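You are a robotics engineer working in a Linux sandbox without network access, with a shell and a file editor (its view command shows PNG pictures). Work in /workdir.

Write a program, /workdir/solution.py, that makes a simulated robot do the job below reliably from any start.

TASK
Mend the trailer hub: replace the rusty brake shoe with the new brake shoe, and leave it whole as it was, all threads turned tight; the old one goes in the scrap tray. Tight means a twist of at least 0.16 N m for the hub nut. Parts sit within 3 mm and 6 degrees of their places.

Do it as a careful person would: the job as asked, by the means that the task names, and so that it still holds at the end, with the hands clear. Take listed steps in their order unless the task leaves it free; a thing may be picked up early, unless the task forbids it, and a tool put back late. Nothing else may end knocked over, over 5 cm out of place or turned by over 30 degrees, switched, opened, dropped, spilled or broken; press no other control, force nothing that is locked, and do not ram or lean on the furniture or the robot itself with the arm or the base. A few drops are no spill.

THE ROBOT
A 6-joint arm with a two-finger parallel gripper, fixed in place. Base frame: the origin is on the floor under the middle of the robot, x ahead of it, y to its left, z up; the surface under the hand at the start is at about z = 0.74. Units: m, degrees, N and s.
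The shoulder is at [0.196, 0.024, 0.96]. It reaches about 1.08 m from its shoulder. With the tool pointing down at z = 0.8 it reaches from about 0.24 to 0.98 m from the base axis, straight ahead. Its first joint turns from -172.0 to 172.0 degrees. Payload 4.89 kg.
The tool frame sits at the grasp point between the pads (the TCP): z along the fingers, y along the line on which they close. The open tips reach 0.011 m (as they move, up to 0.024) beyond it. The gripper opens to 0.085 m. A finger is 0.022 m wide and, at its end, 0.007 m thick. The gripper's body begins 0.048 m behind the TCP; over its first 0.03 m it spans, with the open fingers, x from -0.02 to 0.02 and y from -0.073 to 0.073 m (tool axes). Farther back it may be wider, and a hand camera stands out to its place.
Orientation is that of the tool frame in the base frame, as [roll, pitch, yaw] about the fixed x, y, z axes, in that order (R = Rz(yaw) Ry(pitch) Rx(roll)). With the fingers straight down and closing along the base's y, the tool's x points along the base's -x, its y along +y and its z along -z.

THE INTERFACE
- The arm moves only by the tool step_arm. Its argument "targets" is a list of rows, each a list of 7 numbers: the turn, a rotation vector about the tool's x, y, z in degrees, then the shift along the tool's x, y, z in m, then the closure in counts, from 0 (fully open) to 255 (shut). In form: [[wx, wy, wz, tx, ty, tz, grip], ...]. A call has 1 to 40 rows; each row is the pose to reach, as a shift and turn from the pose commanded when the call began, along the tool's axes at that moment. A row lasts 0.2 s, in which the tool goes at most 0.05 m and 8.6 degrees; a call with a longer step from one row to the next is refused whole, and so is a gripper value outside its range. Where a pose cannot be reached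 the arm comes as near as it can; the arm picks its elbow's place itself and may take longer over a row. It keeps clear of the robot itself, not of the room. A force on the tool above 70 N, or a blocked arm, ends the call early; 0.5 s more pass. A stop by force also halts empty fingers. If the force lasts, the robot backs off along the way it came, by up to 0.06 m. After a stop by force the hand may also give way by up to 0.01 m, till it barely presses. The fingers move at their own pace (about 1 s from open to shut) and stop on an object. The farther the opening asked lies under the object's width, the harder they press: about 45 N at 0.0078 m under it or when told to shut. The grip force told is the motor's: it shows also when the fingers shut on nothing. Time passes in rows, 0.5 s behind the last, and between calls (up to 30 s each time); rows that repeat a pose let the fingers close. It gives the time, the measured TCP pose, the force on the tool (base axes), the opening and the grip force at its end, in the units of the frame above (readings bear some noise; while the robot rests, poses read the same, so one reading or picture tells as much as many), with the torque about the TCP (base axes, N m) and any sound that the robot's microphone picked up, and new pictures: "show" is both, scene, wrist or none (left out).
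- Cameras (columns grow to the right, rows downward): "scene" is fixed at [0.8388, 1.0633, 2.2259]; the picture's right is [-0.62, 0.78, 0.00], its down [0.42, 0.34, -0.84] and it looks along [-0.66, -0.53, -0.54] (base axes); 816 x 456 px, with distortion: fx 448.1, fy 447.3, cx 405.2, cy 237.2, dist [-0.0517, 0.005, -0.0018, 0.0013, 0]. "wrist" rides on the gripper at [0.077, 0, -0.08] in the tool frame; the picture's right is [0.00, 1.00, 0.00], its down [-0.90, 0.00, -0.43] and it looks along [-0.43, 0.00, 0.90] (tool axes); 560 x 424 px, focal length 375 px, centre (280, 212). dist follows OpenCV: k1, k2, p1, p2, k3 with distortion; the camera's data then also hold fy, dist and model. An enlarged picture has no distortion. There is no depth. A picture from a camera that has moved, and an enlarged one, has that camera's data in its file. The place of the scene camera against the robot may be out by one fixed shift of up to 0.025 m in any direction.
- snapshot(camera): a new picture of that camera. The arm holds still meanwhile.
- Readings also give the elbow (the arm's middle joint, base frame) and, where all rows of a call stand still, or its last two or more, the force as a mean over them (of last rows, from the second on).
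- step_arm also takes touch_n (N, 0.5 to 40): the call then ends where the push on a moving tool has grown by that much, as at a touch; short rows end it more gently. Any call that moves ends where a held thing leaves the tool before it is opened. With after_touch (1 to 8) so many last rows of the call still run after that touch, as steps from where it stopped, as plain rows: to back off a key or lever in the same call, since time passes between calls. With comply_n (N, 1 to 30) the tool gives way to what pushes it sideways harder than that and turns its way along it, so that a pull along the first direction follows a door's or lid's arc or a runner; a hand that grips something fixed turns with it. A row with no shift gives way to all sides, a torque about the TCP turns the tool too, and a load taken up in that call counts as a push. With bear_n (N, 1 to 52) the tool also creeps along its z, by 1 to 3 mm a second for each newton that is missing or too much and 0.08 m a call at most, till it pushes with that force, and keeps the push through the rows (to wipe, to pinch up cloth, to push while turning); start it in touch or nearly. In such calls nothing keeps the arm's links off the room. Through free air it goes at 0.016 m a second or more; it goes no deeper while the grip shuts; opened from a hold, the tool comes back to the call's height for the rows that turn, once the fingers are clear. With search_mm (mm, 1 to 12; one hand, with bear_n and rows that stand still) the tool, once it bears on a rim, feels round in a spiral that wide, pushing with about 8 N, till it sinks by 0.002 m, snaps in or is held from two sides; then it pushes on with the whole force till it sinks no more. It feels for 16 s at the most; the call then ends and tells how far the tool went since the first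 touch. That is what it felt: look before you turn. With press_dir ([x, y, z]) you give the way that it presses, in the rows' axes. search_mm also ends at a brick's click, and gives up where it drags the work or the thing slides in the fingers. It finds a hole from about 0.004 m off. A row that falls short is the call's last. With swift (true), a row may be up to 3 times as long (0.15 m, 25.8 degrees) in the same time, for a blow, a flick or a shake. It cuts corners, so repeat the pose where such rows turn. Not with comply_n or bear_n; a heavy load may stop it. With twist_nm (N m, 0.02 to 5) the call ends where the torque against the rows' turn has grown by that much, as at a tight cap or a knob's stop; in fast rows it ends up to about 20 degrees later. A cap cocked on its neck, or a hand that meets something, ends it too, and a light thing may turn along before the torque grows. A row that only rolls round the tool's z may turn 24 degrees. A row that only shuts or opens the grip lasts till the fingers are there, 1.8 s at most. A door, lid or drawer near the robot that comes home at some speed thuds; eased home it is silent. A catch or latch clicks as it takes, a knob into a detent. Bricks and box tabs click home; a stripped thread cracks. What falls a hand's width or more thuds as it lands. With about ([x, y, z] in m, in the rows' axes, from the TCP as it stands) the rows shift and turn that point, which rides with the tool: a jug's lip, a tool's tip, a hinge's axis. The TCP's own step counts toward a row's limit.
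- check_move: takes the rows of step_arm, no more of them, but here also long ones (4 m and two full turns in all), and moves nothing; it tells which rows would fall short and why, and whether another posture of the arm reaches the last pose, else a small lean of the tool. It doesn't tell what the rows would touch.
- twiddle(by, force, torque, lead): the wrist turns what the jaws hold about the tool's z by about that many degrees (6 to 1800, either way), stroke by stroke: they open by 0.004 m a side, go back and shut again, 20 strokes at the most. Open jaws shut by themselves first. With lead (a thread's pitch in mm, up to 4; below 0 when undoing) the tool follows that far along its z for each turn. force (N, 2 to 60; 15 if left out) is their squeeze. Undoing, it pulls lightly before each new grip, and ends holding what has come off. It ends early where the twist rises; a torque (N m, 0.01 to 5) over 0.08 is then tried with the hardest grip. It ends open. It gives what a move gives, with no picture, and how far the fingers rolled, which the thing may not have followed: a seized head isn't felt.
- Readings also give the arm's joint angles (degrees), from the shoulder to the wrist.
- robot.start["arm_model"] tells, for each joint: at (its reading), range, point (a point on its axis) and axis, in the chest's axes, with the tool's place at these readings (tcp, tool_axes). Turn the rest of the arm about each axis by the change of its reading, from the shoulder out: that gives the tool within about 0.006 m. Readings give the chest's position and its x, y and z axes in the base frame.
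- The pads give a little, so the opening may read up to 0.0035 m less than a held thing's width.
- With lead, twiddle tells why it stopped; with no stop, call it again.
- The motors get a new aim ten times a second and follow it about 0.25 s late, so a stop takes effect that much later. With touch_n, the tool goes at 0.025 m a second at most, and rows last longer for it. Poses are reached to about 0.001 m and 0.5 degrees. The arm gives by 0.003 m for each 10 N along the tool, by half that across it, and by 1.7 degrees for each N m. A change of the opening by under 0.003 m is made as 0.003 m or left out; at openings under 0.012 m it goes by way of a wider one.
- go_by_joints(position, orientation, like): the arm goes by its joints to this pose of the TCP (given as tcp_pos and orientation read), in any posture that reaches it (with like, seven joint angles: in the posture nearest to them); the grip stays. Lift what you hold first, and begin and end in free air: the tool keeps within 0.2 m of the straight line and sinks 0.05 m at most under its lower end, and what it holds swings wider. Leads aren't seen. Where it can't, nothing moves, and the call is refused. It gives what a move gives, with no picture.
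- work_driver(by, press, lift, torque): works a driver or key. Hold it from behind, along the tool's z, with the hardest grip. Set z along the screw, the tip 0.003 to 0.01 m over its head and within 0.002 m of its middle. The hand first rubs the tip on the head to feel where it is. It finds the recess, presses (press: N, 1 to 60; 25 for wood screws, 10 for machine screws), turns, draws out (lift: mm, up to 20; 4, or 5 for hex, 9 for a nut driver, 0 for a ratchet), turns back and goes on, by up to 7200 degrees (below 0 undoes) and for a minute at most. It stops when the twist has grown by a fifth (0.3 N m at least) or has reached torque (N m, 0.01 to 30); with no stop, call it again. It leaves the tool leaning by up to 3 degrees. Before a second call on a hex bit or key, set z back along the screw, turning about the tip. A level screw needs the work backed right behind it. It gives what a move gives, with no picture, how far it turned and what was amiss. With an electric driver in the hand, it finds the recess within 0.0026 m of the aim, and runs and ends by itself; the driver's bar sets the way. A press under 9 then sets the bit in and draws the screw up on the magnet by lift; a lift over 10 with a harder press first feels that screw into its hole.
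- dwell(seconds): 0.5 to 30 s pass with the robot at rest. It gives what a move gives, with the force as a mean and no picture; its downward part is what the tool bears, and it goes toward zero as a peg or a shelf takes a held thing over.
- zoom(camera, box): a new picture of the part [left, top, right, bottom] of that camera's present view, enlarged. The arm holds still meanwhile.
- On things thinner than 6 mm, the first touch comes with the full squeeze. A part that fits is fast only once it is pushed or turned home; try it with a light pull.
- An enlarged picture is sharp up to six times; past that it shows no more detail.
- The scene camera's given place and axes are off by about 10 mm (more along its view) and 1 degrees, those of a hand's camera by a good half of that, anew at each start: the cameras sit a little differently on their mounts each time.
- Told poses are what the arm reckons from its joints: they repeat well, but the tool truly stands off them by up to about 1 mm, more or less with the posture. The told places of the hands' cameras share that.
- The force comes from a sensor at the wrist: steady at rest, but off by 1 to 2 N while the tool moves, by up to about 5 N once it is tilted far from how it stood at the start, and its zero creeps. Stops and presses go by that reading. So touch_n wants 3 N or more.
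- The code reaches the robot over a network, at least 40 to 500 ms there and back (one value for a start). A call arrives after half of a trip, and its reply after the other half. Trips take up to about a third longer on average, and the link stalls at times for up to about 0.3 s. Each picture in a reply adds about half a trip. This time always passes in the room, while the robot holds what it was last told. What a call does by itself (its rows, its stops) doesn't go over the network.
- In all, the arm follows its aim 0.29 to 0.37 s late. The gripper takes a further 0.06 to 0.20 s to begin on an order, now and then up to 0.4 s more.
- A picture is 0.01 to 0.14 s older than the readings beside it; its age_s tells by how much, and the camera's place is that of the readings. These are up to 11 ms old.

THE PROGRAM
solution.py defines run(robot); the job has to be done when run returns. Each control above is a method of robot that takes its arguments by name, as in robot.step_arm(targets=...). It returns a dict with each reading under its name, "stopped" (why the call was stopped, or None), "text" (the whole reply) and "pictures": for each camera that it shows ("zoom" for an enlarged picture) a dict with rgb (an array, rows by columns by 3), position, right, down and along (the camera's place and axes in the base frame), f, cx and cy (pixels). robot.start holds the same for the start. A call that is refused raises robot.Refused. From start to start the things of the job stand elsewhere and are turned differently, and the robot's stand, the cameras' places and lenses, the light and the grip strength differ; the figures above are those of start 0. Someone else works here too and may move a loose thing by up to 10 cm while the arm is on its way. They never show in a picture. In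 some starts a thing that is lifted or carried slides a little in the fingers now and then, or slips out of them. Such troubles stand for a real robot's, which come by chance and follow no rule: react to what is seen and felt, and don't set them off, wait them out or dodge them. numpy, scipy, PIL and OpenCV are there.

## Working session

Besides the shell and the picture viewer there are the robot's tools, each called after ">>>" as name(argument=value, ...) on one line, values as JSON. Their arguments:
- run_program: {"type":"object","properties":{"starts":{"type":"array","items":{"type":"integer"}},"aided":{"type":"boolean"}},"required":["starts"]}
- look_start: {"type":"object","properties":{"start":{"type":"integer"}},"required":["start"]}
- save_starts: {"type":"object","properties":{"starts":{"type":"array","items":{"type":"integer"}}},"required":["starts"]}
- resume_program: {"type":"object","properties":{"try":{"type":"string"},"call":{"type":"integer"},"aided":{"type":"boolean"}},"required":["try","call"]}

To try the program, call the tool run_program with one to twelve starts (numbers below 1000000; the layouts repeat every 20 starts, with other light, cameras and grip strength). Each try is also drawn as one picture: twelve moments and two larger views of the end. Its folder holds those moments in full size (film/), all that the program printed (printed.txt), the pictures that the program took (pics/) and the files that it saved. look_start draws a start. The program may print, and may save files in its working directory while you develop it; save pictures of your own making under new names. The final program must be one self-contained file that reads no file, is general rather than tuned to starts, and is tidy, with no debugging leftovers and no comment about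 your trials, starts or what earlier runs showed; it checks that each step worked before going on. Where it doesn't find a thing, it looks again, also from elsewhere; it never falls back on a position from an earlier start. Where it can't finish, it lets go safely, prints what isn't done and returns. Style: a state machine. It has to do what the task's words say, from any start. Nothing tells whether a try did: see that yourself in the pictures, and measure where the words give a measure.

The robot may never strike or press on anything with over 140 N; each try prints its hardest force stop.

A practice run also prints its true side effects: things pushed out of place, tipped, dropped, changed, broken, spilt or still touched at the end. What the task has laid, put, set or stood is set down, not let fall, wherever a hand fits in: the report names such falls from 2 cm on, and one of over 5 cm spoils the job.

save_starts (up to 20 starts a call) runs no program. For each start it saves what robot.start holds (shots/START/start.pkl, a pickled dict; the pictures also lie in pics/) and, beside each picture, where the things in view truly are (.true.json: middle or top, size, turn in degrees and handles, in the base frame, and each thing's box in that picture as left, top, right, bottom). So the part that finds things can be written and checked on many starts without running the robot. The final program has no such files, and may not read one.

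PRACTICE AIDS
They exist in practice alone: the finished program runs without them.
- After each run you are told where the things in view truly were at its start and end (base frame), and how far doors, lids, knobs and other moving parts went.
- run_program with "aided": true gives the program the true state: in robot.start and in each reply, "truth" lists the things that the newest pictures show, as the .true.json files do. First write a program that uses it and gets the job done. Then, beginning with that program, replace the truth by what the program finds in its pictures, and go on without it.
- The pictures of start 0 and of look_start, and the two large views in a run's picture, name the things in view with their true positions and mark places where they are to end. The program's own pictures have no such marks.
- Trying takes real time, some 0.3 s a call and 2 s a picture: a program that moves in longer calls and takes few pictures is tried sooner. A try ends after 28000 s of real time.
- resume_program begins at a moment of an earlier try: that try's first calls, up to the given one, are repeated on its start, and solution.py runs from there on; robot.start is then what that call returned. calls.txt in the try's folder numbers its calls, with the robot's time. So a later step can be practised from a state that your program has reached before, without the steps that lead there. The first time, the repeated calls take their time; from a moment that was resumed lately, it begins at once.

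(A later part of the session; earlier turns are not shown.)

```bash
cd /workdir; cat src/c_parts.py src/d_arm.py
```

```text
# ---------------------------------------------------------------- parts

FULL_OPENING = 0.0853
BOLT_HOLES = spokes(4) * 0.05
ON_SIDE = turn("y", 90)


def tip_reach(opening):
    """How far the fingertips stand beyond the TCP at this opening."""
    return 0.024 - 0.935 * (0.05715 - np.sqrt(0.05715 ** 2 - (opening / 2 - 0.005) ** 2))


@dataclass
class Grasp:
    tool: Pose
    width: float
    opening: float
    cost: float = 0.0
    fits: bool = True       # the part can be put on its seat from this grasp

    def leaned(self, lean):
        """The same grasp with the hand swung about the fingertips."""
        tips = self.tool.point(tip_reach(self.width) * UP) + 0.011 * abs(np.sin(np.radians(lean))) * UP
        return pinch(tips, self.tool.axes @ turn("y", lean), self.width, self.opening, self.cost + abs(lean) / 10, False)


def pinch(point, axes, width, opening, cost=0.0, fits=True):
    """The grasp whose fingertips close on a point."""
    return Grasp(Pose(point - axes[:, 2] * tip_reach(width), axes), width, opening, cost, fits)


class Part:
    """A round part, with z along its axis. Subclasses hold the measures of each kind."""
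    name = colour = outline = side_outline = None
    kin = None              # parts of one kin can be mistaken for each other
    home = (0, 0, 0)        # its seat, in the brake's frame
    spot = (0, 0)           # where it waits on the pan, in the hub's frame
    radius = foot = top = 0.0
    girth = np.inf
    width = opening = 0.0   # of the jaws, holding it and on their way in
    squeeze = FULL_OPENING  # how far under its width the jaws are sent
    tip = 0.0               # height of the fingertips over its centre
    ahead = 0.0             # how far it sits in front of the TCP
    entry = 0.0             # height over its seat at which it meets its pin
    proud = 0.003           # height over its seat at which it may be let go
    play = 0.002            # how far off its seat it may seem in a picture
    press = 0.0             # opening of the fingertips that press it home
    clicks = False          # it is heard to go home
    sways = False           # it may hang askew in the jaws
    sided = False           # it matters which face is up
    spin = 0.0              # how far it may seem turned on its seat
    period = 0              # the turn after which it looks the same; 0 if round
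    grain, blob = 0.002, 0.012
    anchor = nose = np.zeros(3)     # the point to look for, and the one to aim with

    def __init__(self):
        self.pose = self.seat = None
        self.hand = self.gaze = self.side = None    # the hand's yaw: at the seat, to look at the seat, where it is now
        self.seated = self.fast = False

    def mount(self, frame, facing, gaze):
        """Puts it on its seat in this frame."""
        self.pose = self.seat = upright(frame.point(self.home), frame.yaw)
        self.hand, self.gaze, self.side = gaze if self.ahead else facing, gaze, gaze
        self.seated = self.fast = True
        return self

    def off_seat(self, pose):
        return span(pose.point(self.nose), self.seat.point(self.nose))

    def sits(self, pose):
        """Whether a pose lies over its seat."""
        return self.off_seat(pose) < self.play and (self.period < 180 or abs(wrap(pose.yaw - self.seat.yaw, self.period)) < 4)

    def slant(self, axes):
        """By how many degrees it is off upright."""
        return np.degrees(np.arccos(np.clip(axes[2, 2] if self.sided else abs(axes[2, 2]), -1, 1)))

    def depth(self, axes):
        """How far it reaches below its centre."""
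        return self.foot * abs(axes[2, 2]) + min(self.width / 2, self.girth) * np.hypot(*axes[2, :2])

    def righting(self, hold):
        """The leans of the hand with the slant that each leaves it at, the best first."""
        slants = [(lean, self.slant(down(0, lean) @ hold.axes)) for lean in (0, *range(-22, -5, 4), *range(6, 61, 6))]
        return sorted(slants, key=lambda pair: pair[1] + 0.1 * abs(pair[0]))

    @property
    def rests(self):
        """Axes, height and yaws of the ways in which it can lie."""
        rests = [(LEVEL, self.foot, np.arange(0, self.period or 1, np.degrees(1.5 * self.grain / self.radius)))]
        if self.side_outline is not None:
            rests.append((ON_SIDE, self.width / 2, np.arange(0, 180, 15)))
        return rests

    @property
    def posts(self):
        """Its body as discs: x, y, z of the top, and radius."""
        return np.array([[0, 0, self.top, self.radius]])

    def posts_at(self, pose):
        radii = self.posts[:, 3]
        return np.c_[pose.point(self.posts[:, :3]) + np.outer(radii * np.sin(np.radians(pose.tilt)), UP), radii]

    def outline_at(self, axes):
        return self.outline if self.side_outline is None or abs(axes[2, 2]) > 0.6 else self.side_outline

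    def outline_held(self, hold):
        return self.outline

    def fit(self, views, pose, *spreads, **options):
        return fit(views, self.colour, self.outline_at(pose.axes), pose, *spreads, **options)

    def grasps(self, pose):
        if pose.tilt > 45:
            return [pinch(pose.centre - 0.004 * UP, down(heading(pose.axes[:, 2]) + half), self.width,
                          min(2 * self.radius + 0.014, FULL_OPENING), fits=False) for half in (0, 180)]
        first = pose.yaw + 90 if self.period else self.hand
        return [pinch(pose.centre + self.tip * UP - polar(self.ahead, yaw), down(yaw), self.width, self.opening,
                      fits=pose.tilt < 5) for yaw in first + np.arange(0, 360, self.period or 15)]


class DustCap(Part):
    name, colour = "dust cap", "light"
    home, spot = (0, 0, 0.1245), (-0.245, 0.115)
    radius, foot, top = 0.032, 0.0235, 0.0235
    width, opening, tip = 0.05, 0.07, 0.0025
    entry, proud, press, clicks, sided = 0.042, 0.004, 0.02, True, True
    grain, blob, anchor = 0.003, 0.02, 0.023 * UP
    outline = np.vstack([ring(0.0237, 0.023, 40),
                         edges(spokes(24) * 0.0311 - 0.0015 * UP, spokes(24), UP, spokes(24)),
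                         edges(spokes(24) * 0.0246 - 0.0015 * UP, -spokes(24), UP, spokes(24))])


class Nut(Part):
    name, colour, kin = "hub nut", "brass", "brass"
    home, spot = (0, 0, 0.132), (-0.033, 0.142)
    radius, foot, top, period = 0.0175, 0.008, 0.008, 60
    width, opening, tip = 0.03, 0.046, -0.005
    entry, proud, spin = 0.019, 0.009, 20
    pitch, torque = 0.0015, 0.35
    anchor = 0.008 * UP
    outline = both_faces(polygon(6, 0.03, 0.008, 6), ring(0.0104, 0.008, 24, hole=True))


class Washer(Part):
    name, colour = "thrust washer", "copper"
    home, spot = (0, 0, 0.121), (0.033, 0.142)
    radius, foot, top = 0.019, 0.003, 0.003
    width, opening, tip = 0.038, 0.052, -0.002
    entry = 0.025
    outline = both_faces(ring(0.0185, 0.003, 32), ring(0.0106, 0.003, 24, hole=True))


class Bearing(Part):
    name, colour = "small bearing", "blue"
    home, spot = (0, 0, 0.1105), (-0.16, 0.138)
    radius, foot, top = 0.0235, 0.0075, 0.0075
    width, opening, tip = 0.047, 0.06, -0.0005
    entry, proud, press = 0.04, 0.005, 0.029
    grain, anchor = 0.0015, 0.0065 * UP
    outline = both_faces(ring(0.0198, 0.0065, 32), ring(0.0169, 0.0065, 32, hole=True))


class Drum(Part):
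    """Its centre lies in the face that has the bolt holes."""
    name, colour = "brake drum", "light"
    home, spot = (0, 0, 0.0825), (-0.26, -0.045)
    radius, foot, top, period = 0.086, 0.0505, 0.0265, 90
    width, opening, tip = 0.066, FULL_OPENING, 0.0005
    entry, proud, play, spin, sided = 0.115, 0.004, 0.0025, 2, True
    grain, blob = 0.004, 0.04
    posts = np.array([[0, 0, 0, 0.086], [0, 0, 0.0265, 0.034]])
    outline = np.vstack([ring(0.0639, 0, 48)] + [ring(0.0056, 0, 8, hole=True, centre=hole) for hole in BOLT_HOLES])

    def grasps(self, pose):
        return [pinch(pose.point(self.tip * UP), pose.axes @ down(yaw), self.width, self.opening)
                for yaw in range(0, 360, 90)]


class SteadyCap(Part):
    name, colour, kin = "steady cap", "green", "cap"
    home, spot = (0.06, 0, 0.067), (-0.147, 0.06)
    radius, foot, top = 0.008, 0.005, 0.005
    width, opening, tip, ahead = 0.016, 0.03, -0.0035, 0.003
    entry, proud, press, clicks = 0.01, 0.008, 0.008, True
    blob = 0.005
    outline = side_outline = np.vstack([cylinder(0.0079, 0.0098, 24, 2), both_faces(ring(0.0027, 0.005, 6, hole=True))])


class SteadySpring(Part):
    name, colour, kin = "steady spring", "gold", "brass"
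    home, spot = (0.06, 0, 0.0545), (-0.133, 0.015)
    radius, foot, top = 0.0063, 0.0065, 0.0065
    width, opening, tip, ahead = 0.0125, 0.021, -0.0035, 0.003
    entry, play, squeeze = 0.024, 0.003, 0.0045
    grain, blob = 0.0015, 0.005
    outline = side_outline = cylinder(0.0053, 0.0119, 24, 3)


class ReturnSpring(Part):
    """A coil along x, with a wire at each end that hooks down into a shoe."""
    name, colour, kin = "return spring", "red", "spring"
    radius, foot, top, girth, period = 0.045, 0.0165, 0.0055, 0.0055, 180
    width, opening, tip, squeeze = 0.046, 0.056, -0.002, 0.008
    entry, proud, play, spin, sways, sided = 0.011, 0.004, 0.004, 1.5, True, True
    blob, nose = 0.006, -0.015 * UP
    rests = [(LEVEL, 0.0055, np.arange(0, 180, 5))] + [
        (turn("x", roll), height, np.arange(0, 360, 5)) for roll, height in ((30, 0.012), (68, 0.0055), (112, 0.0055))]
    posts = np.array([[x, 0, 0.0055, 0.006] for x in np.linspace(-0.018, 0.018, 5)]
                     + [[side * x, 0, -0.0035, 0.003] for side in (-1, 1) for x in (0.028, 0.035, 0.042)])
    outline = np.vstack([moved(cylinder(0.0049, 0.043, 12, 8), ON_SIDE)] + [piece for side in (-1, 1) for piece in (
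        moved(cylinder(0.001, 0.018, 8, 4, ends=False), ON_SIDE, [side * 0.0325, 0, -0.0045]),
        moved(cylinder(0.001, 0.012, 8, 4, ends=False), LEVEL, [side * 0.0433, 0, -0.0105]),
        edges(np.array([[side * 0.0433, 0, -0.0165]] * 2), -UP, [0, 1, 0], [0, -1, 0], True))])

    def __init__(self, side):
        super().__init__()
        self.home, self.spot = (0, side * 0.0413, 0.0535), (-side * 0.077, 0.077)

    def grasps(self, pose):
        """By the ends of the coil, above the wires; else across the coil, to get it out into the open."""
        tip = max(self.tip, -0.0045 * pose.axes[2, 2] + 0.0022)
        slope = abs(pose.axes[2, 0])
        by_ends = [pinch(pose.centre + tip * UP, down(pose.yaw + side), self.width, self.opening,
                         10 * slope, pose.tilt < 8) for side in (90, -90)]
        across = [pinch(pose.centre - 0.003 * UP, down(pose.yaw + side), 2 * self.girth, 0.024, 2.0, False)
                  for side in (0, 180)]
        return by_ends + across


def shoe_ends(radii, angle, z):
    return np.vstack([edges(np.array([polar(radius, side * angle, z) for radius in radii]),
                            polar(1, side * (angle + 90)), UP) for side in (-1, 1)])


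class Shoe(Part):
    """Its centre is that of its arc, and x points to the hole for the steady pin."""
    name, colour, kin = "new brake shoe", "light", "shoe"
    home, spot = (0, 0, 0.0465), (0.23, 0.04)
    radius, foot, top, period = 0.078, 0.0165, 0.0165, 360
    width, opening, tip = 0.0067, 0.018, 0.004
    entry, proud, play, spin, sways = 0.033, 0.005, 0.004, 1, True
    blob, anchor, nose = 0.002, np.array([0.076, 0, 0.0165]), np.array([0.06, 0, 0])
    sides = (20, 32, 13, -20, 56, -56)  # where along the rim to hold it, the best first
    posts = np.array([[*polar(0.0745, angle, 0.0165), 0.005] for angle in range(-66, 67, 6)]
                     + [[*polar(0.061, angle, 0.0015), 0.011] for angle in range(-60, 61, 12)])
    outline = both_faces(ring(0.0737, 0.0165, 40, (-67, 67), hole=True),
                         shoe_ends(np.linspace(0.0745, 0.0772, 4), 67.5, 0.0165),
                         edges(spokes(30, -67, 67) * 0.078 + 0.0165 * UP, spokes(30, -67, 67), UP, -spokes(30, -67, 67)))

    def outline_held(self, hold):
        """The lining and the holes in front of the fingers; the backing plate shines through the holes."""
        way = spokes(12)
        holes = [edges(polar(0.06, angle) + 0.0032 * way + 0.0015 * face, way, face, -way, True)
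                 for angle in (-43.5, 0, 43.5) for face in (UP, -UP)]
        outline = np.vstack([ring(0.0737, 0.0165, 40, (-50, 50), hole=True), *holes])
        return outline[hold.point(outline[:, :3])[:, 0] > 0.015]

    def grasps(self, pose):
        grasps = []
        for (rank, side), way in product(enumerate(self.sides), (-1, 1)):
            yaw = way * (side - 90)
            usual = abs(wrap(self.seat.yaw + yaw - self.hand)) < 90
            grasps.append(pinch(pose.point(polar(0.0742, way * side, self.tip)), pose.axes @ down(yaw), self.width,
                                self.opening, 0.4 * rank + 2 * (not usual), usual and 0 < side < 40))
        return grasps


class RustyShoe(Shoe):
    name, colour = "rusty brake shoe", "rust"
    grain, blob, anchor = 0.003, 0.01, np.array([0.061, 0, 0.0015])
    sides = (-20, -32, 20, -56, 56)
    outline = both_faces(ring(0.0737, 0.0165, 30, (-70, 70)), ring(0.05, 0.0015, 24, (-70, 70), hole=True),
                         shoe_ends(np.linspace(0.052, 0.068, 5), 70, 0.0015))


def box_outline(half, count):
    """The silhouette of a box's upper and lower edges."""
    return both_faces(*(edges(way * half @ way * way + np.outer(np.linspace(-0.8, 0.8, count), np.cross(UP, way) * half)
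                              + half[2] * UP, way, UP, way, True) for way in spokes(4, -45, 315)))


class Tray(Part):
    name, colour = "scrap tray", "red"
    half = np.array([0.065, 0.095, 0.015])
    radius, foot, top, period = 0.115, 0.015, 0.015, 180
    grain, blob = 0.005, 0.04
    spot, floor = (0.3, 0.1), 0.004
    outline = box_outline(half, 12)
    posts = np.array([[x, y, 0.015, 0.004] if abs(x) > 0.06 or abs(y) > 0.09 else [x, y, -0.011, 0.008]
                      for x in np.linspace(-0.063, 0.063, 11) for y in np.linspace(-0.093, 0.093, 15)])


class Block(Part):
    """The adjuster or the expander, between the ends of the shoes."""
    kin, home = "brass", (0, 0.061, 0.063)
    posts = np.array([[x, 0, 0, 0.009] for x in (-0.007, 0.007)])


# ---------------------------------------------------------------- the arm

GIVE = 0.0003   # metres by which the arm yields along the tool, for each newton


class Arm:
    """Moves the tool in the base frame. aim is the pose last commanded, which rows are counted from."""

    def __init__(self, robot):
        self.robot = robot
        self.now = robot.start
        self.aim = self.pose
        self.gap = FULL_OPENING
        self.least_width = None
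        self.sounds = ""
        model = robot.start["arm_model"]
        self.base = np.array(model["point"][0]) + robot.start["chest position"]
        self.side_step = abs((np.array(model["tcp"]) - model["point"][0]) @ model["axis"][1])
        self.roll_limit = model["range"][6][1] - 2

    @property
    def pose(self):
        return Pose(np.array(self.now["tcp_pos"], float),
                    Rotation.from_euler("xyz", self.now["orientation"], degrees=True).as_matrix())

    @property
    def force(self):
        return np.array(self.now["force"], float)

    @property
    def opening(self):
        return self.now["grip_width"]

    @property
    def roll(self):
        return self.now["joint angles"][6]

    @property
    def holding(self):
        return self.least_width is not None

    def posture(self, tool):
        """The angles of the first and the last joint, with the fingers down."""
        swing = heading(tool.centre - self.base) - np.degrees(np.arcsin(min(1, self.side_step / span(tool.centre, self.base))))
        return swing, wrap(swing + 180 - yaw_of(tool.axes))

    def can_roll(self, tool):
        return abs(self.posture(tool)[1]) < self.roll_limit

    def path(self, places, axes, pace):
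        """Poses along a polyline. The tool turns on the level stretches, the way that the wrist's range allows."""
        line = np.vstack([self.aim.centre, *places])
        swing, roll = self.posture(Pose(line[-1], axes))
        rough = wrap(swing - self.now["joint angles"][0]) - (roll - self.roll)
        spin = rough + wrap(yaw_of(axes) - yaw_of(self.aim.axes) - rough)
        rest = Rotation.from_matrix(self.aim.axes.T @ turn("z", -spin) @ axes).as_rotvec()
        angle = abs(spin) + np.degrees(np.linalg.norm(rest))
        weights = span(line[1:], line[:-1]) + 1e-9
        weights[1:-1] += 1e-3
        shares = np.r_[0, np.cumsum(weights)] / weights.sum()
        poses = []
        for start, end, before, after in zip(line, line[1:], shares, shares[1:]):
            count = int(np.ceil(max(np.linalg.norm(end - start) / pace, angle * (after - before) / 8, 1e-6)))
            for step in np.arange(1, count + 1) / count:
                share = before + (after - before) * step
                poses.append(Pose(start + (end - start) * step,
                                  turn("z", spin * share) @ self.aim.axes @ Rotation.from_rotvec(rest * share).as_matrix()))
        return poses

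    def row(self, pose, gap):
        local = self.aim.relate(pose)
        closure = int(np.clip(round(255 * (1 - gap / FULL_OPENING)), 0, 255))
        return [*map(float, Rotation.from_matrix(local.axes).as_rotvec(degrees=True)), *map(float, local.centre), closure]

    def take(self, reply):
        self.now = reply
        self.sounds += "".join(line for line in reply["text"].split("\n") if line.startswith("heard"))

    def check_hold(self):
        if self.holding and self.opening < self.least_width:
            self.least_width = None
            raise Trouble("it has left the fingers")

    def send(self, steps, **options):
        """Runs steps of (pose, opening); tells whether a touch ended them."""
        resumed = 0
        while steps:
            batch, start = steps[:40], self.aim
            self.take(self.robot.step_arm(targets=[self.row(*step) for step in batch], **options))
            stopped = self.now["stopped"] or ("out of reach" if "out of reach" in self.now["text"] else "")
            self.aim, self.gap = batch[-1]
            if not stopped:
                self.follow_reading()
                self.check_hold()
                steps = steps[40:]
                continue
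            if "as much as was asked" in stopped:
                self.aim = Pose(at_height(self.aim.centre, self.pose.centre[2]), self.aim.axes)
                self.check_hold()
                return True
            self.aim = self.pose
            self.check_hold()
            resumed += 1
            if "left the tool" not in stopped or resumed > 3:
                raise Trouble(f"the arm was stopped: {stopped}")
            lengths = [np.linalg.norm(np.divide(self.row(*step)[:6], [8] * 3 + [0.03] * 3)) for step in batch]
            steps = steps[int(np.argmin(lengths)):]
        return False

    def follow_reading(self):
        """Keeps the aim from drifting away from the readings, while nothing bears on the tool."""
        if np.linalg.norm(self.force) < 3:
            miss = self.aim.relate(self.pose)
            twist = np.clip(Rotation.from_matrix(miss.axes).as_rotvec(), -0.01, 0.01)
            shift = miss.centre - 0.85 * np.clip(miss.centre, -0.0012, 0.0012)
            self.aim = self.aim.carry(Pose(shift, Rotation.from_rotvec(0.15 * twist).as_matrix()))

    def go(self, places, axes=None, pace=0.03, gap=None):
        """Goes through free air. A new opening is taken at the first place, or before setting out to a single one."""
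        gap = self.gap if gap is None else gap
        poses = self.path(places, self.aim.axes if axes is None else axes, pace)
        if len(places) > 1:
            first = int(np.argmin([np.linalg.norm(pose.centre - places[0]) for pose in poses]))
        else:
            first, poses = 0, [self.aim] * (gap != self.gap) + poses
        self.send([(pose, self.gap if k < first else gap) for k, pose in enumerate(poses)])

    def rise(self, height, pace=0.02):
        self.go([self.aim.centre + height * UP], pace=pace)

    def feel(self, place, force=4.0):
        """Lines up over place by the reading and goes down to it; tells whether it met something."""
        miss = place - self.pose.centre
        depth = max(-miss[2], 0.001)
        start = self.aim.shifted(at_height(miss, 0))
        count = int(np.clip(np.ceil(depth / 0.004), 2, 39))
        return self.send([(start.shifted(-depth * k / count * UP), self.gap) for k in range(count + 1)], touch_n=force)

    def push(self, depth):
        """Aims this much lower, slowly, and stays there."""
        poses = self.path([self.aim.centre - depth * UP], self.aim.axes, 0.0025)
        self.send([(pose, self.gap) for pose in poses + poses[-1:]])

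    def close(self, width, squeeze):
        """Closes on a thing of this width, and from then on watches that it stays."""
        gap = max(0.0, width - squeeze)
        self.send([(self.aim, gap)])
        if abs(self.opening - width) > 0.003:
            raise Trouble("the fingers have not closed on it")
        self.least_width = max(0.8 * width, gap + 0.0015)

    def release(self, gap, lift):
        self.least_width = None
        self.send([(pose, gap) for pose in [self.aim] + self.path([self.aim.centre + lift * UP], self.aim.axes, 0.02)])

    def spin(self, angle, lift=0.0, gap=None):
        """Sets the opening and rolls the tool, anticlockwise from above."""
        count = max(1, int(np.ceil(abs(angle) / 20)))
        self.send([(Pose(self.aim.centre + lift * UP * k / count, self.aim.axes @ turn("z", -angle * k / count)),
                    self.gap if gap is None else gap) for k in range(count + 1)])

    def screw(self, pitch, torque):
        """Runs a right-hand thread down and ends open; tells whether the twist rose to the torque."""
        self.least_width = None
        for _ in range(4):
            self.take(self.robot.twiddle(by=1800, force=20, lead=1000 * pitch, torque=torque))
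            self.aim, self.gap = self.pose, self.opening
            if self.now["stopped"]:
                return "rose to the torque" in self.now["stopped"]
        return False

    def reaches(self, tool):
        if not self.can_roll(tool):
            return False
        poses = self.path([tool.centre + 0.06 * UP, tool.centre], tool.axes, 0.05)
        poses = poses[::-int(np.ceil(len(poses) / 40))][::-1]
        reply = self.robot.check_move(targets=[self.row(pose, self.gap) for pose in poses])
        return "every row is in reach" in reply["text"]
```

```bash
cd /workdir; cat src/e_bench.py; cat dev.py; cat mk.sh
```

```text
# ---------------------------------------------------------------- the bench

# Whatever stands in the way is a set of posts: x, y, z of the top, and radius.

PLATE, BACKING, WEB = 0.012, 0.03, 0.048    # levels over the pan
STAND = np.array([[0, 0, 0.143, 0.0125], [0, 0, 0.103, 0.0165], [0, 0, 0.053, 0.026], [0, 0, BACKING, 0.09],
                  [0.06, 0, 0.072, 0.002], [-0.06, 0, 0.072, 0.002]]
                 + [[x, y, PLATE, 0.018] for x, y in product(np.linspace(-0.078, 0.078, 7), repeat=2)]
                 + [[x, y, top, 0.03] for x in np.arange(-0.3, 0.31, 0.04) for y, top in ((-0.225, 0.12), (-0.27, 0.26))])
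PAN_MIDDLE, PAN_HALF = np.array([0, 0.02]), np.array([0.42, 0.17])
MARGIN = 0.018


def hand_slabs(opening):
    """Fingertips, knuckles, body, camera and wrist, as the ranges of x and y at some z of the tool."""
    half = opening / 2
    return [((-0.011, 0.011), (side * half, side * (half + reach)), z) for side in (-1, 1)
            for reach, z in ((0.007, tip_reach(opening)), (0.014, -0.012), (0.03, -0.03))] + [
        ((-0.02, 0.02), (-0.073, 0.073), -0.048), ((0.05, 0.1), (-0.035, 0.035), -0.06),
        ((-0.04, 0.04), (-0.04, 0.04), -0.08), ((-0.05, 0.05), (-0.05, 0.05), -0.14),
        ((-0.06, 0.06), (-0.06, 0.06), -0.2), ((-0.06, 0.06), (-0.06, 0.06), -0.3)]


def hand_room(tool, opening, posts):
    """The least distance between the hand and the posts."""
    points = tool.point([[x, y, z] for xs, ys, z in hand_slabs(opening)
                         for x in np.linspace(*xs, 5) for y in np.linspace(*ys, 2 + int(abs(ys[1] - ys[0]) / 0.012))])
    return np.maximum(span(points[:, None], posts[:, :3]) - posts[:, 3], points[:, 2:] - posts[:, 2]).min()


def floor_room(posts, others):
    """The least level distance between two sets of posts."""
    return (span(posts[:, None], others) - posts[:, 3:] - others[:, 3]).min(initial=np.inf)


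def arch(points):
    """The corners of the upper hull of points in a row."""
    excess = points[:, 2] - np.linspace(points[0, 2], points[-1, 2], len(points))
    peak = excess.argmax()
    return [points[0], points[-1]] if excess[peak] < 0.002 else arch(points[:peak + 1])[:-1] + arch(points[peak:])


class Bench:
    """What stands where. The hub's frame lies on the pan, with y towards the robot."""

    def __init__(self, hub, things, drum):
        self.hub, self.things, self.drum = hub, things, drum
        self.level = hub.centre[2]
        self.stand = np.c_[hub.point(STAND[:, :3]), STAND[:, 3]]

    def others(self, part):
        return [thing for thing in self.things if thing is not part and thing.pose is not None]

    def posts(self, without=None):
        return np.vstack([self.stand] + [thing.posts_at(thing.pose) for thing in self.others(without)])

    def route(self, start, end, opening, part=None, hold=None):
        """Places between two tool poses, that take the hand and its load over everything however it turns."""
        discs = [(np.hypot(max(map(abs, xs)), max(map(abs, ys))), z) for xs, ys, z in hand_slabs(opening)]
        lowest = 0.09
        if hold is not None:
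            depth = hold.centre[2] + part.depth(down(0) @ hold.axes) + 0.004
            discs.append(((span(hold.point(part.posts[:, :3]), np.zeros(3)) + part.posts[:, 3]).max(), depth))
            lowest = 0.04 + depth
        lowest += 0.15 * max(np.hypot(*pose.axes[:2, 2]) for pose in (start, end))
        radii, depths = np.transpose(discs)
        posts = self.posts(part if hold is not None else None)
        line = np.linspace(start.centre, end.centre, 2 + int(span(start.centre, end.centre) / 0.01))
        near = (span(line[:, None], posts[:, :3]) - posts[:, 3])[..., None] < radii + MARGIN
        needed = np.where(near, posts[:, 2:3] + depths + MARGIN, self.level + lowest).max((1, 2))
        line[:, 2] = np.maximum(line[:, 2], np.maximum(needed, self.level + lowest))
        return arch(line) + [end.centre]

    def over(self, tool):
        """The same pose, raised till the open hand is clear."""
        posts = self.posts()
        while hand_room(tool, FULL_OPENING, posts) < 0.01:
            tool = tool.shifted(0.005 * UP)
        return tool

    def ledges(self, part):
        """The levels on which a part may lie, each with the centre and radius of its extent."""
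        hub, drum = self.hub.centre, self.drum
        ledges = {self.level: (hub, 1.0)}
        if part.seat is None:
            return ledges
        ledges[self.level + PLATE] = hub, 0.135
        if part is drum or not drum.seated:
            ledges.update({self.level + BACKING: (hub, 0.095), self.level + WEB: (hub, 0.08)})
        if part is not drum:
            ledges[drum.pose.centre[2]] = drum.pose.centre, drum.radius
        for share in (0.2, 0.6, 1.0):
            ledges[part.seat.centre[2] - part.foot + share * part.entry] = part.seat.point(part.anchor), 0.015
        return ledges

    def search(self, view, part, mirages):
        """Poses of a part in a picture, leaving out its kin and the places where it proved not to be."""
        ledges = self.ledges(part)
        decoys = np.vstack([np.zeros((0, 4)), *mirages] + [thing.posts_at(thing.pose) for thing in self.others(part)
                                                           if part.kin and thing.kin == part.kin])

        def possible(points, level):
            u, v, _ = self.hub.local(points).T
            free = (span(points, ledges[level][0]) < ledges[level][1]) & (abs(u) < 0.55) & (v > -0.18) & (v < 0.35)
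            if level == self.level:
                free &= np.maximum(abs(u), abs(v)) > 0.095
            rays = (points - view.position) / (view.position[2] - points[:, 2:])
            for decoy in decoys:
                free &= span(view.position + rays * (view.position[2] - decoy[2]), decoy[:3]) > decoy[3] + 0.004
            return free

        return search(view, part, list(ledges), possible)

    def rest_near(self, part, pose):
        """The way of lying flat on a ledge that comes nearest to a pose."""
        axes, height, _ = max(part.rests, key=lambda rest: rest[0][2] @ pose.axes[2])
        levels = [level for level, (centre, radius) in self.ledges(part).items()
                  if radius > 0.05 and span(pose.point(part.anchor), centre) < radius]
        level = min(levels, key=lambda level: abs(level + height - pose.centre[2]))
        change = pose.axes @ axes.T
        yaw = heading([change[0, 0] + change[1, 1], change[1, 0] - change[0, 1]])
        return Pose(at_height(pose.centre, level + height), turn("z", yaw) @ axes)

    def kept_free(self, part):
        """The places on the pan that big parts will need."""
        return np.array([[*self.hub.point([*thing.spot, 0]), thing.radius] for thing in self.others(part)
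                         if thing.seated and isinstance(thing, (Drum, ReturnSpring))]).reshape(-1, 4)

    def is_aside(self, part):
        """Whether a part lies low, off the brake and in nothing's way."""
        posts = part.posts_at(part.pose)
        taken = np.vstack([[*self.hub.centre, 0.096], self.kept_free(part)]
                          + [thing.posts_at(thing.pose) for thing in self.others(part)])
        low = part.pose.centre[2] < self.level + PLATE + part.depth(part.pose.axes) + 0.003
        return low and floor_room(posts, taken) > 0.002

    def berths(self, part, hold, opening):
        """Tool poses that set the held part down as upright as can be, the best first."""
        posts, spot = self.posts(part), self.hub.point([*part.spot, 0])
        taken = np.vstack([posts, self.kept_free(part)])
        leans = part.righting(hold)

        def lowered(place, yaw, lean, depth=None):
            axes = down(yaw, lean)
            pose = Pose(np.zeros(3), axes).carry(hold)
            shift = place - at_height(pose.point(part.posts[:, :3].mean(0)), pose.centre[2])
            return Pose(shift + (depth or part.depth(pose.axes)) * UP, axes)

        if isinstance(part, ReturnSpring):      # across a corner of the plate, where its hooks hang free
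            twist = Pose(np.zeros(3), down(0)).carry(hold).yaw
            corners = sorted((self.hub.point(polar(0.109, angle, PLATE)) for angle in range(45, 360, 90)),
                             key=lambda corner: span(corner, spot))
            loose = np.vstack([thing.posts_at(thing.pose) for thing in self.others(part)])
            for (lean, slant), corner, askew, half in product(leans, corners, (0, 14, -14), (0, 180)):
                outward = heading(corner - self.hub.centre)
                tool = lowered(corner, outward + wrap(90 - twist, 180) + half + askew, lean, part.girth)
                if (slant < 40 and floor_room(part.posts_at(tool.carry(hold)), loose) > 0.006
                        and hand_room(tool.shifted(0.008 * UP), opening, posts) > 0.004):
                    yield tool
        grid = self.hub.point([[u, v, 0] for u in np.arange(-0.38, 0.39, 0.02) for v in np.arange(-0.12, 0.17, 0.02)])
        places = sorted((place for place in [spot, *grid] if floor_room(np.r_[place, 0][None], taken) > 0.018),
                        key=lambda place: span(place, spot))
        for lean in dict.fromkeys((leans[0][0], 0)):
            yaws = [part.hand + k for k in (0, 30, -30, 60, -60, 90, -90, 180)]
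            for place, yaw in product(places, [self.hub.yaw, self.hub.yaw + 180] if lean > 25 else yaws):
                tool = lowered(place, yaw, lean)
                footprint = part.posts_at(tool.carry(hold))
                inside = (abs(self.hub.local(footprint[:, :3])[:, :2] - PAN_MIDDLE) + footprint[:, 3:] < PAN_HALF - 0.015).all()
                if inside and floor_room(footprint, taken) > 0.015 and hand_room(tool, opening, posts) > 0.008:
                    yield tool


# ================================================================ practice only
import pickle, sys, time, traceback, base64
class Spy:
    def __init__(s,r): s.r=r; s.start=r.start; s.Refused=r.Refused; s.n=0; s.t=0; s.truth=[]; s.k=0; s.job=None; s.state=''
    def __getattr__(s,name):
        def call(**k):
            s.n+=1; x=getattr(s.r,name)(**k); s.t=x.get('t',s.t); j=s.job
            if name=='snapshot':
                s.truth=x.get('truth') or []; p=dict(x['pictures']['wrist']); p['rgb']=cv2.imencode('.jpg',p['rgb'][:,:,::-1],[1,96,cv2.IMWRITE_JPEG_SAMPLING_FACTOR,cv2.IMWRITE_JPEG_SAMPLING_FACTOR_444])[1]
                st=lambda P:None if P is None else (P.centre,P.axes)
                pickle.dump((p,{k:v for k,v in j.arm.now.items() if k not in('pictures','truth')},s.truth,dict(mount=j.mount,hub=st(j.hub),hold=st(j.hold),seat=st(j.part and j.part.seat),pose=st(j.part and j.part.pose))),open(f"v{s.k:03d}_{s.state}_{(j.part.name if j.part else '').replace(' ','-')}.pkl",'wb')); s.k+=1
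            elif name!='check_move':
                h=[l for l in x['text'].split('\n') if l.startswith('heard')]; st=x['stopped'] or ''
                if h or (st and 'as much as' not in st) or name=='twiddle' or np.linalg.norm(x['force'])>25 and s.state!='PRESS': print(f'      [{s.n}]',name,h,st[:70],'F',x['force'],'w',x['grip_width'],'at',mm(j.hub.local(np.array(x['tcp_pos']))) if j.hub else '')
                if s.state=='INSERT' and ('touch_n' in k or sys._getframe(2).f_code.co_name=='push'): L=sys._getframe(3).f_locals; print('      in',mm(np.array(x['tcp_pos'])-L['tool'].centre,1),np.round(x['force']-L['free'],1))
            elif 'every row is in reach' not in x['text']: print('      unreachable',mm(j.hub.local(j.arm.aim.point(k['targets'][-1][3:6]))) if j.hub else '',x['text'][:90].replace('\n',' '))
            return x
        return call
def mm(v,d=0): return '('+' '.join(f'{x*1000:.{d}f}' for x in v)+')'
OFF={'brake drum':[0,0,-.012],'return spring':[0,0,-.005],'new brake shoe':[.0485,0,0],'rusty brake shoe':[.0485,0,0]}
def versus(spy,part,pose):
    c=pose.point(OFF.get(part.name,[0,0,0])); o=[o for o in spy.truth if o['name']==part.name.replace('new ','') and 'centre' in o]
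    if not o: return 'no truth'
    o=min(o,key=lambda o:np.linalg.norm(o['centre']-c)); return f"err{mm(c-o['centre'])} true tilt {o['tilt']}"
_fit=fit; FITS=[]
def fit(views,colour,outline,pose,*a,**k):
    p=_fit(views,colour,outline,pose,*a,**k)
    if sys._getframe(2).f_code.co_name in('recognise','approach','survey','is_scrapped') or sys._getframe(1).f_code.co_name=='gauge': FITS.append(f'{p.match:.2f}/{p.score:.2f}d{np.linalg.norm(p.centre-pose.centre)*1000:.1f}t{p.tilt:.0f}')
    return p
_search=search
def search(view,part,levels,possible):
    R=_search(view,part,levels,possible); FITS.append('S['+' '.join(f'{p.match:.2f}/{p.score:.2f}' for p in R[:5:4])+']'); return R
_calibrate=calibrate
def calibrate(s,g):
    R=_calibrate(s,g); FITS.append(f'n{len(s)} rms{R[2]:.2f} mount{mm(R[0][:3],1)}{np.degrees(R[0][3:]).round(2)}'); return R
def instrument(spy,J):
    for st in State:
        n=st.name.lower()
        if not hasattr(Job,n): continue
        def w(f,st):
            def g():
                spy.state=st.name; k=spy.k; FITS.clear()
                try: return f()
                finally:
                    p=J.part
                    if st is State.NEXT:
                        print(f'#{J.step} {J.describe(J.goal,p)} t={spy.t:.0f} call={spy.n}')
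                        D={k:v for k,v in J.__dict__.items() if k not in('robot','arm','view') and not callable(v)}; A={k:v for k,v in J.arm.__dict__.items() if k not in('robot','now')}
                        try: open(f'ck{J.step:02d}_{spy.n}.ck','wb').write(dumps((D,A)))
                        except Exception as e: print('no checkpoint',e)
                    elif st in(State.LOCATE,State.APPROACH) and p.pose is not None and (FITS): print(f'  {st.name} v{k}',*FITS,'seated' if p.seated else mm(J.hub.local(p.pose.point(p.nose)))+f' tilt {p.pose.tilt:.0f}',versus(spy,p,p.pose))
                    elif st is State.CALIBRATE: print('  CAL',*FITS,'level %.4f'%J.hub.centre[2],versus(spy,J.drum,J.hub.shifted(.0825*UP)))
                    elif st is State.GRIP: print(f'  GRIP w={J.arm.opening} yaw {wrap(yaw_of(J.grasp.tool.axes)-J.hub.yaw):.0f} cost {J.grasp.cost:.1f} fits {J.grasp.fits}')
                    elif st in(State.PRESS,State.TIGHTEN): print(' ',st.name,'fast',p.fast)
                    elif FITS or st in(State.SET_DOWN,State.RECOVER): print(f'  {st.name} v{k}',*FITS,mm(J.hub.local(J.arm.pose.centre)) if J.hub else '')
            return g
        setattr(J,n,w(getattr(J,n),st))
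def dumps(x):
    import io
    class P(pickle.Pickler):
        def persistent_id(s,o): return ('c',o.__name__) if isinstance(o,type) and globals().get(o.__name__) is o and o.__module__==Job.__module__ else ('g',o.name) if isinstance(o,Goal) else None
    b=io.BytesIO(); P(b).dump(x); return b.getvalue()
def loads(b):
    import io
    class U(pickle.Unpickler):
        def persistent_load(s,i): return globals()[i[1]] if i[0]=='c' else Goal[i[1]]
    return U(io.BytesIO(b)).load()
CHECKPOINT=None
def prepare(J,spy): pass
def run(robot):
    spy=Spy(robot)
    if CHECKPOINT:
        D,A=loads(base64.b64decode(CHECKPOINT)); spy.start={**robot.start,'arm_model':{'point':[[0,0,0]],'tcp':[0,0,0],'axis':[[0,0,1]]*2,'range':[[0,175]]*7},'chest position':np.zeros(3)}
    J=spy.job=Job(spy)
    if CHECKPOINT: J.__dict__.update(D); J.arm.__dict__.update(A); J.step-=1
    instrument(spy,J); prepare(J,spy)
    try: J.run()
    except Exception: print(traceback.format_exc())
    print('END t',spy.t,'calls',spy.n)
#!/bin/bash
cat src/*.py > full.py
if [ "$1" = final ]; then cp full.py solution.py; else cat full.py dev.py $@ > solution.py; fi
python -c "import solution"
```

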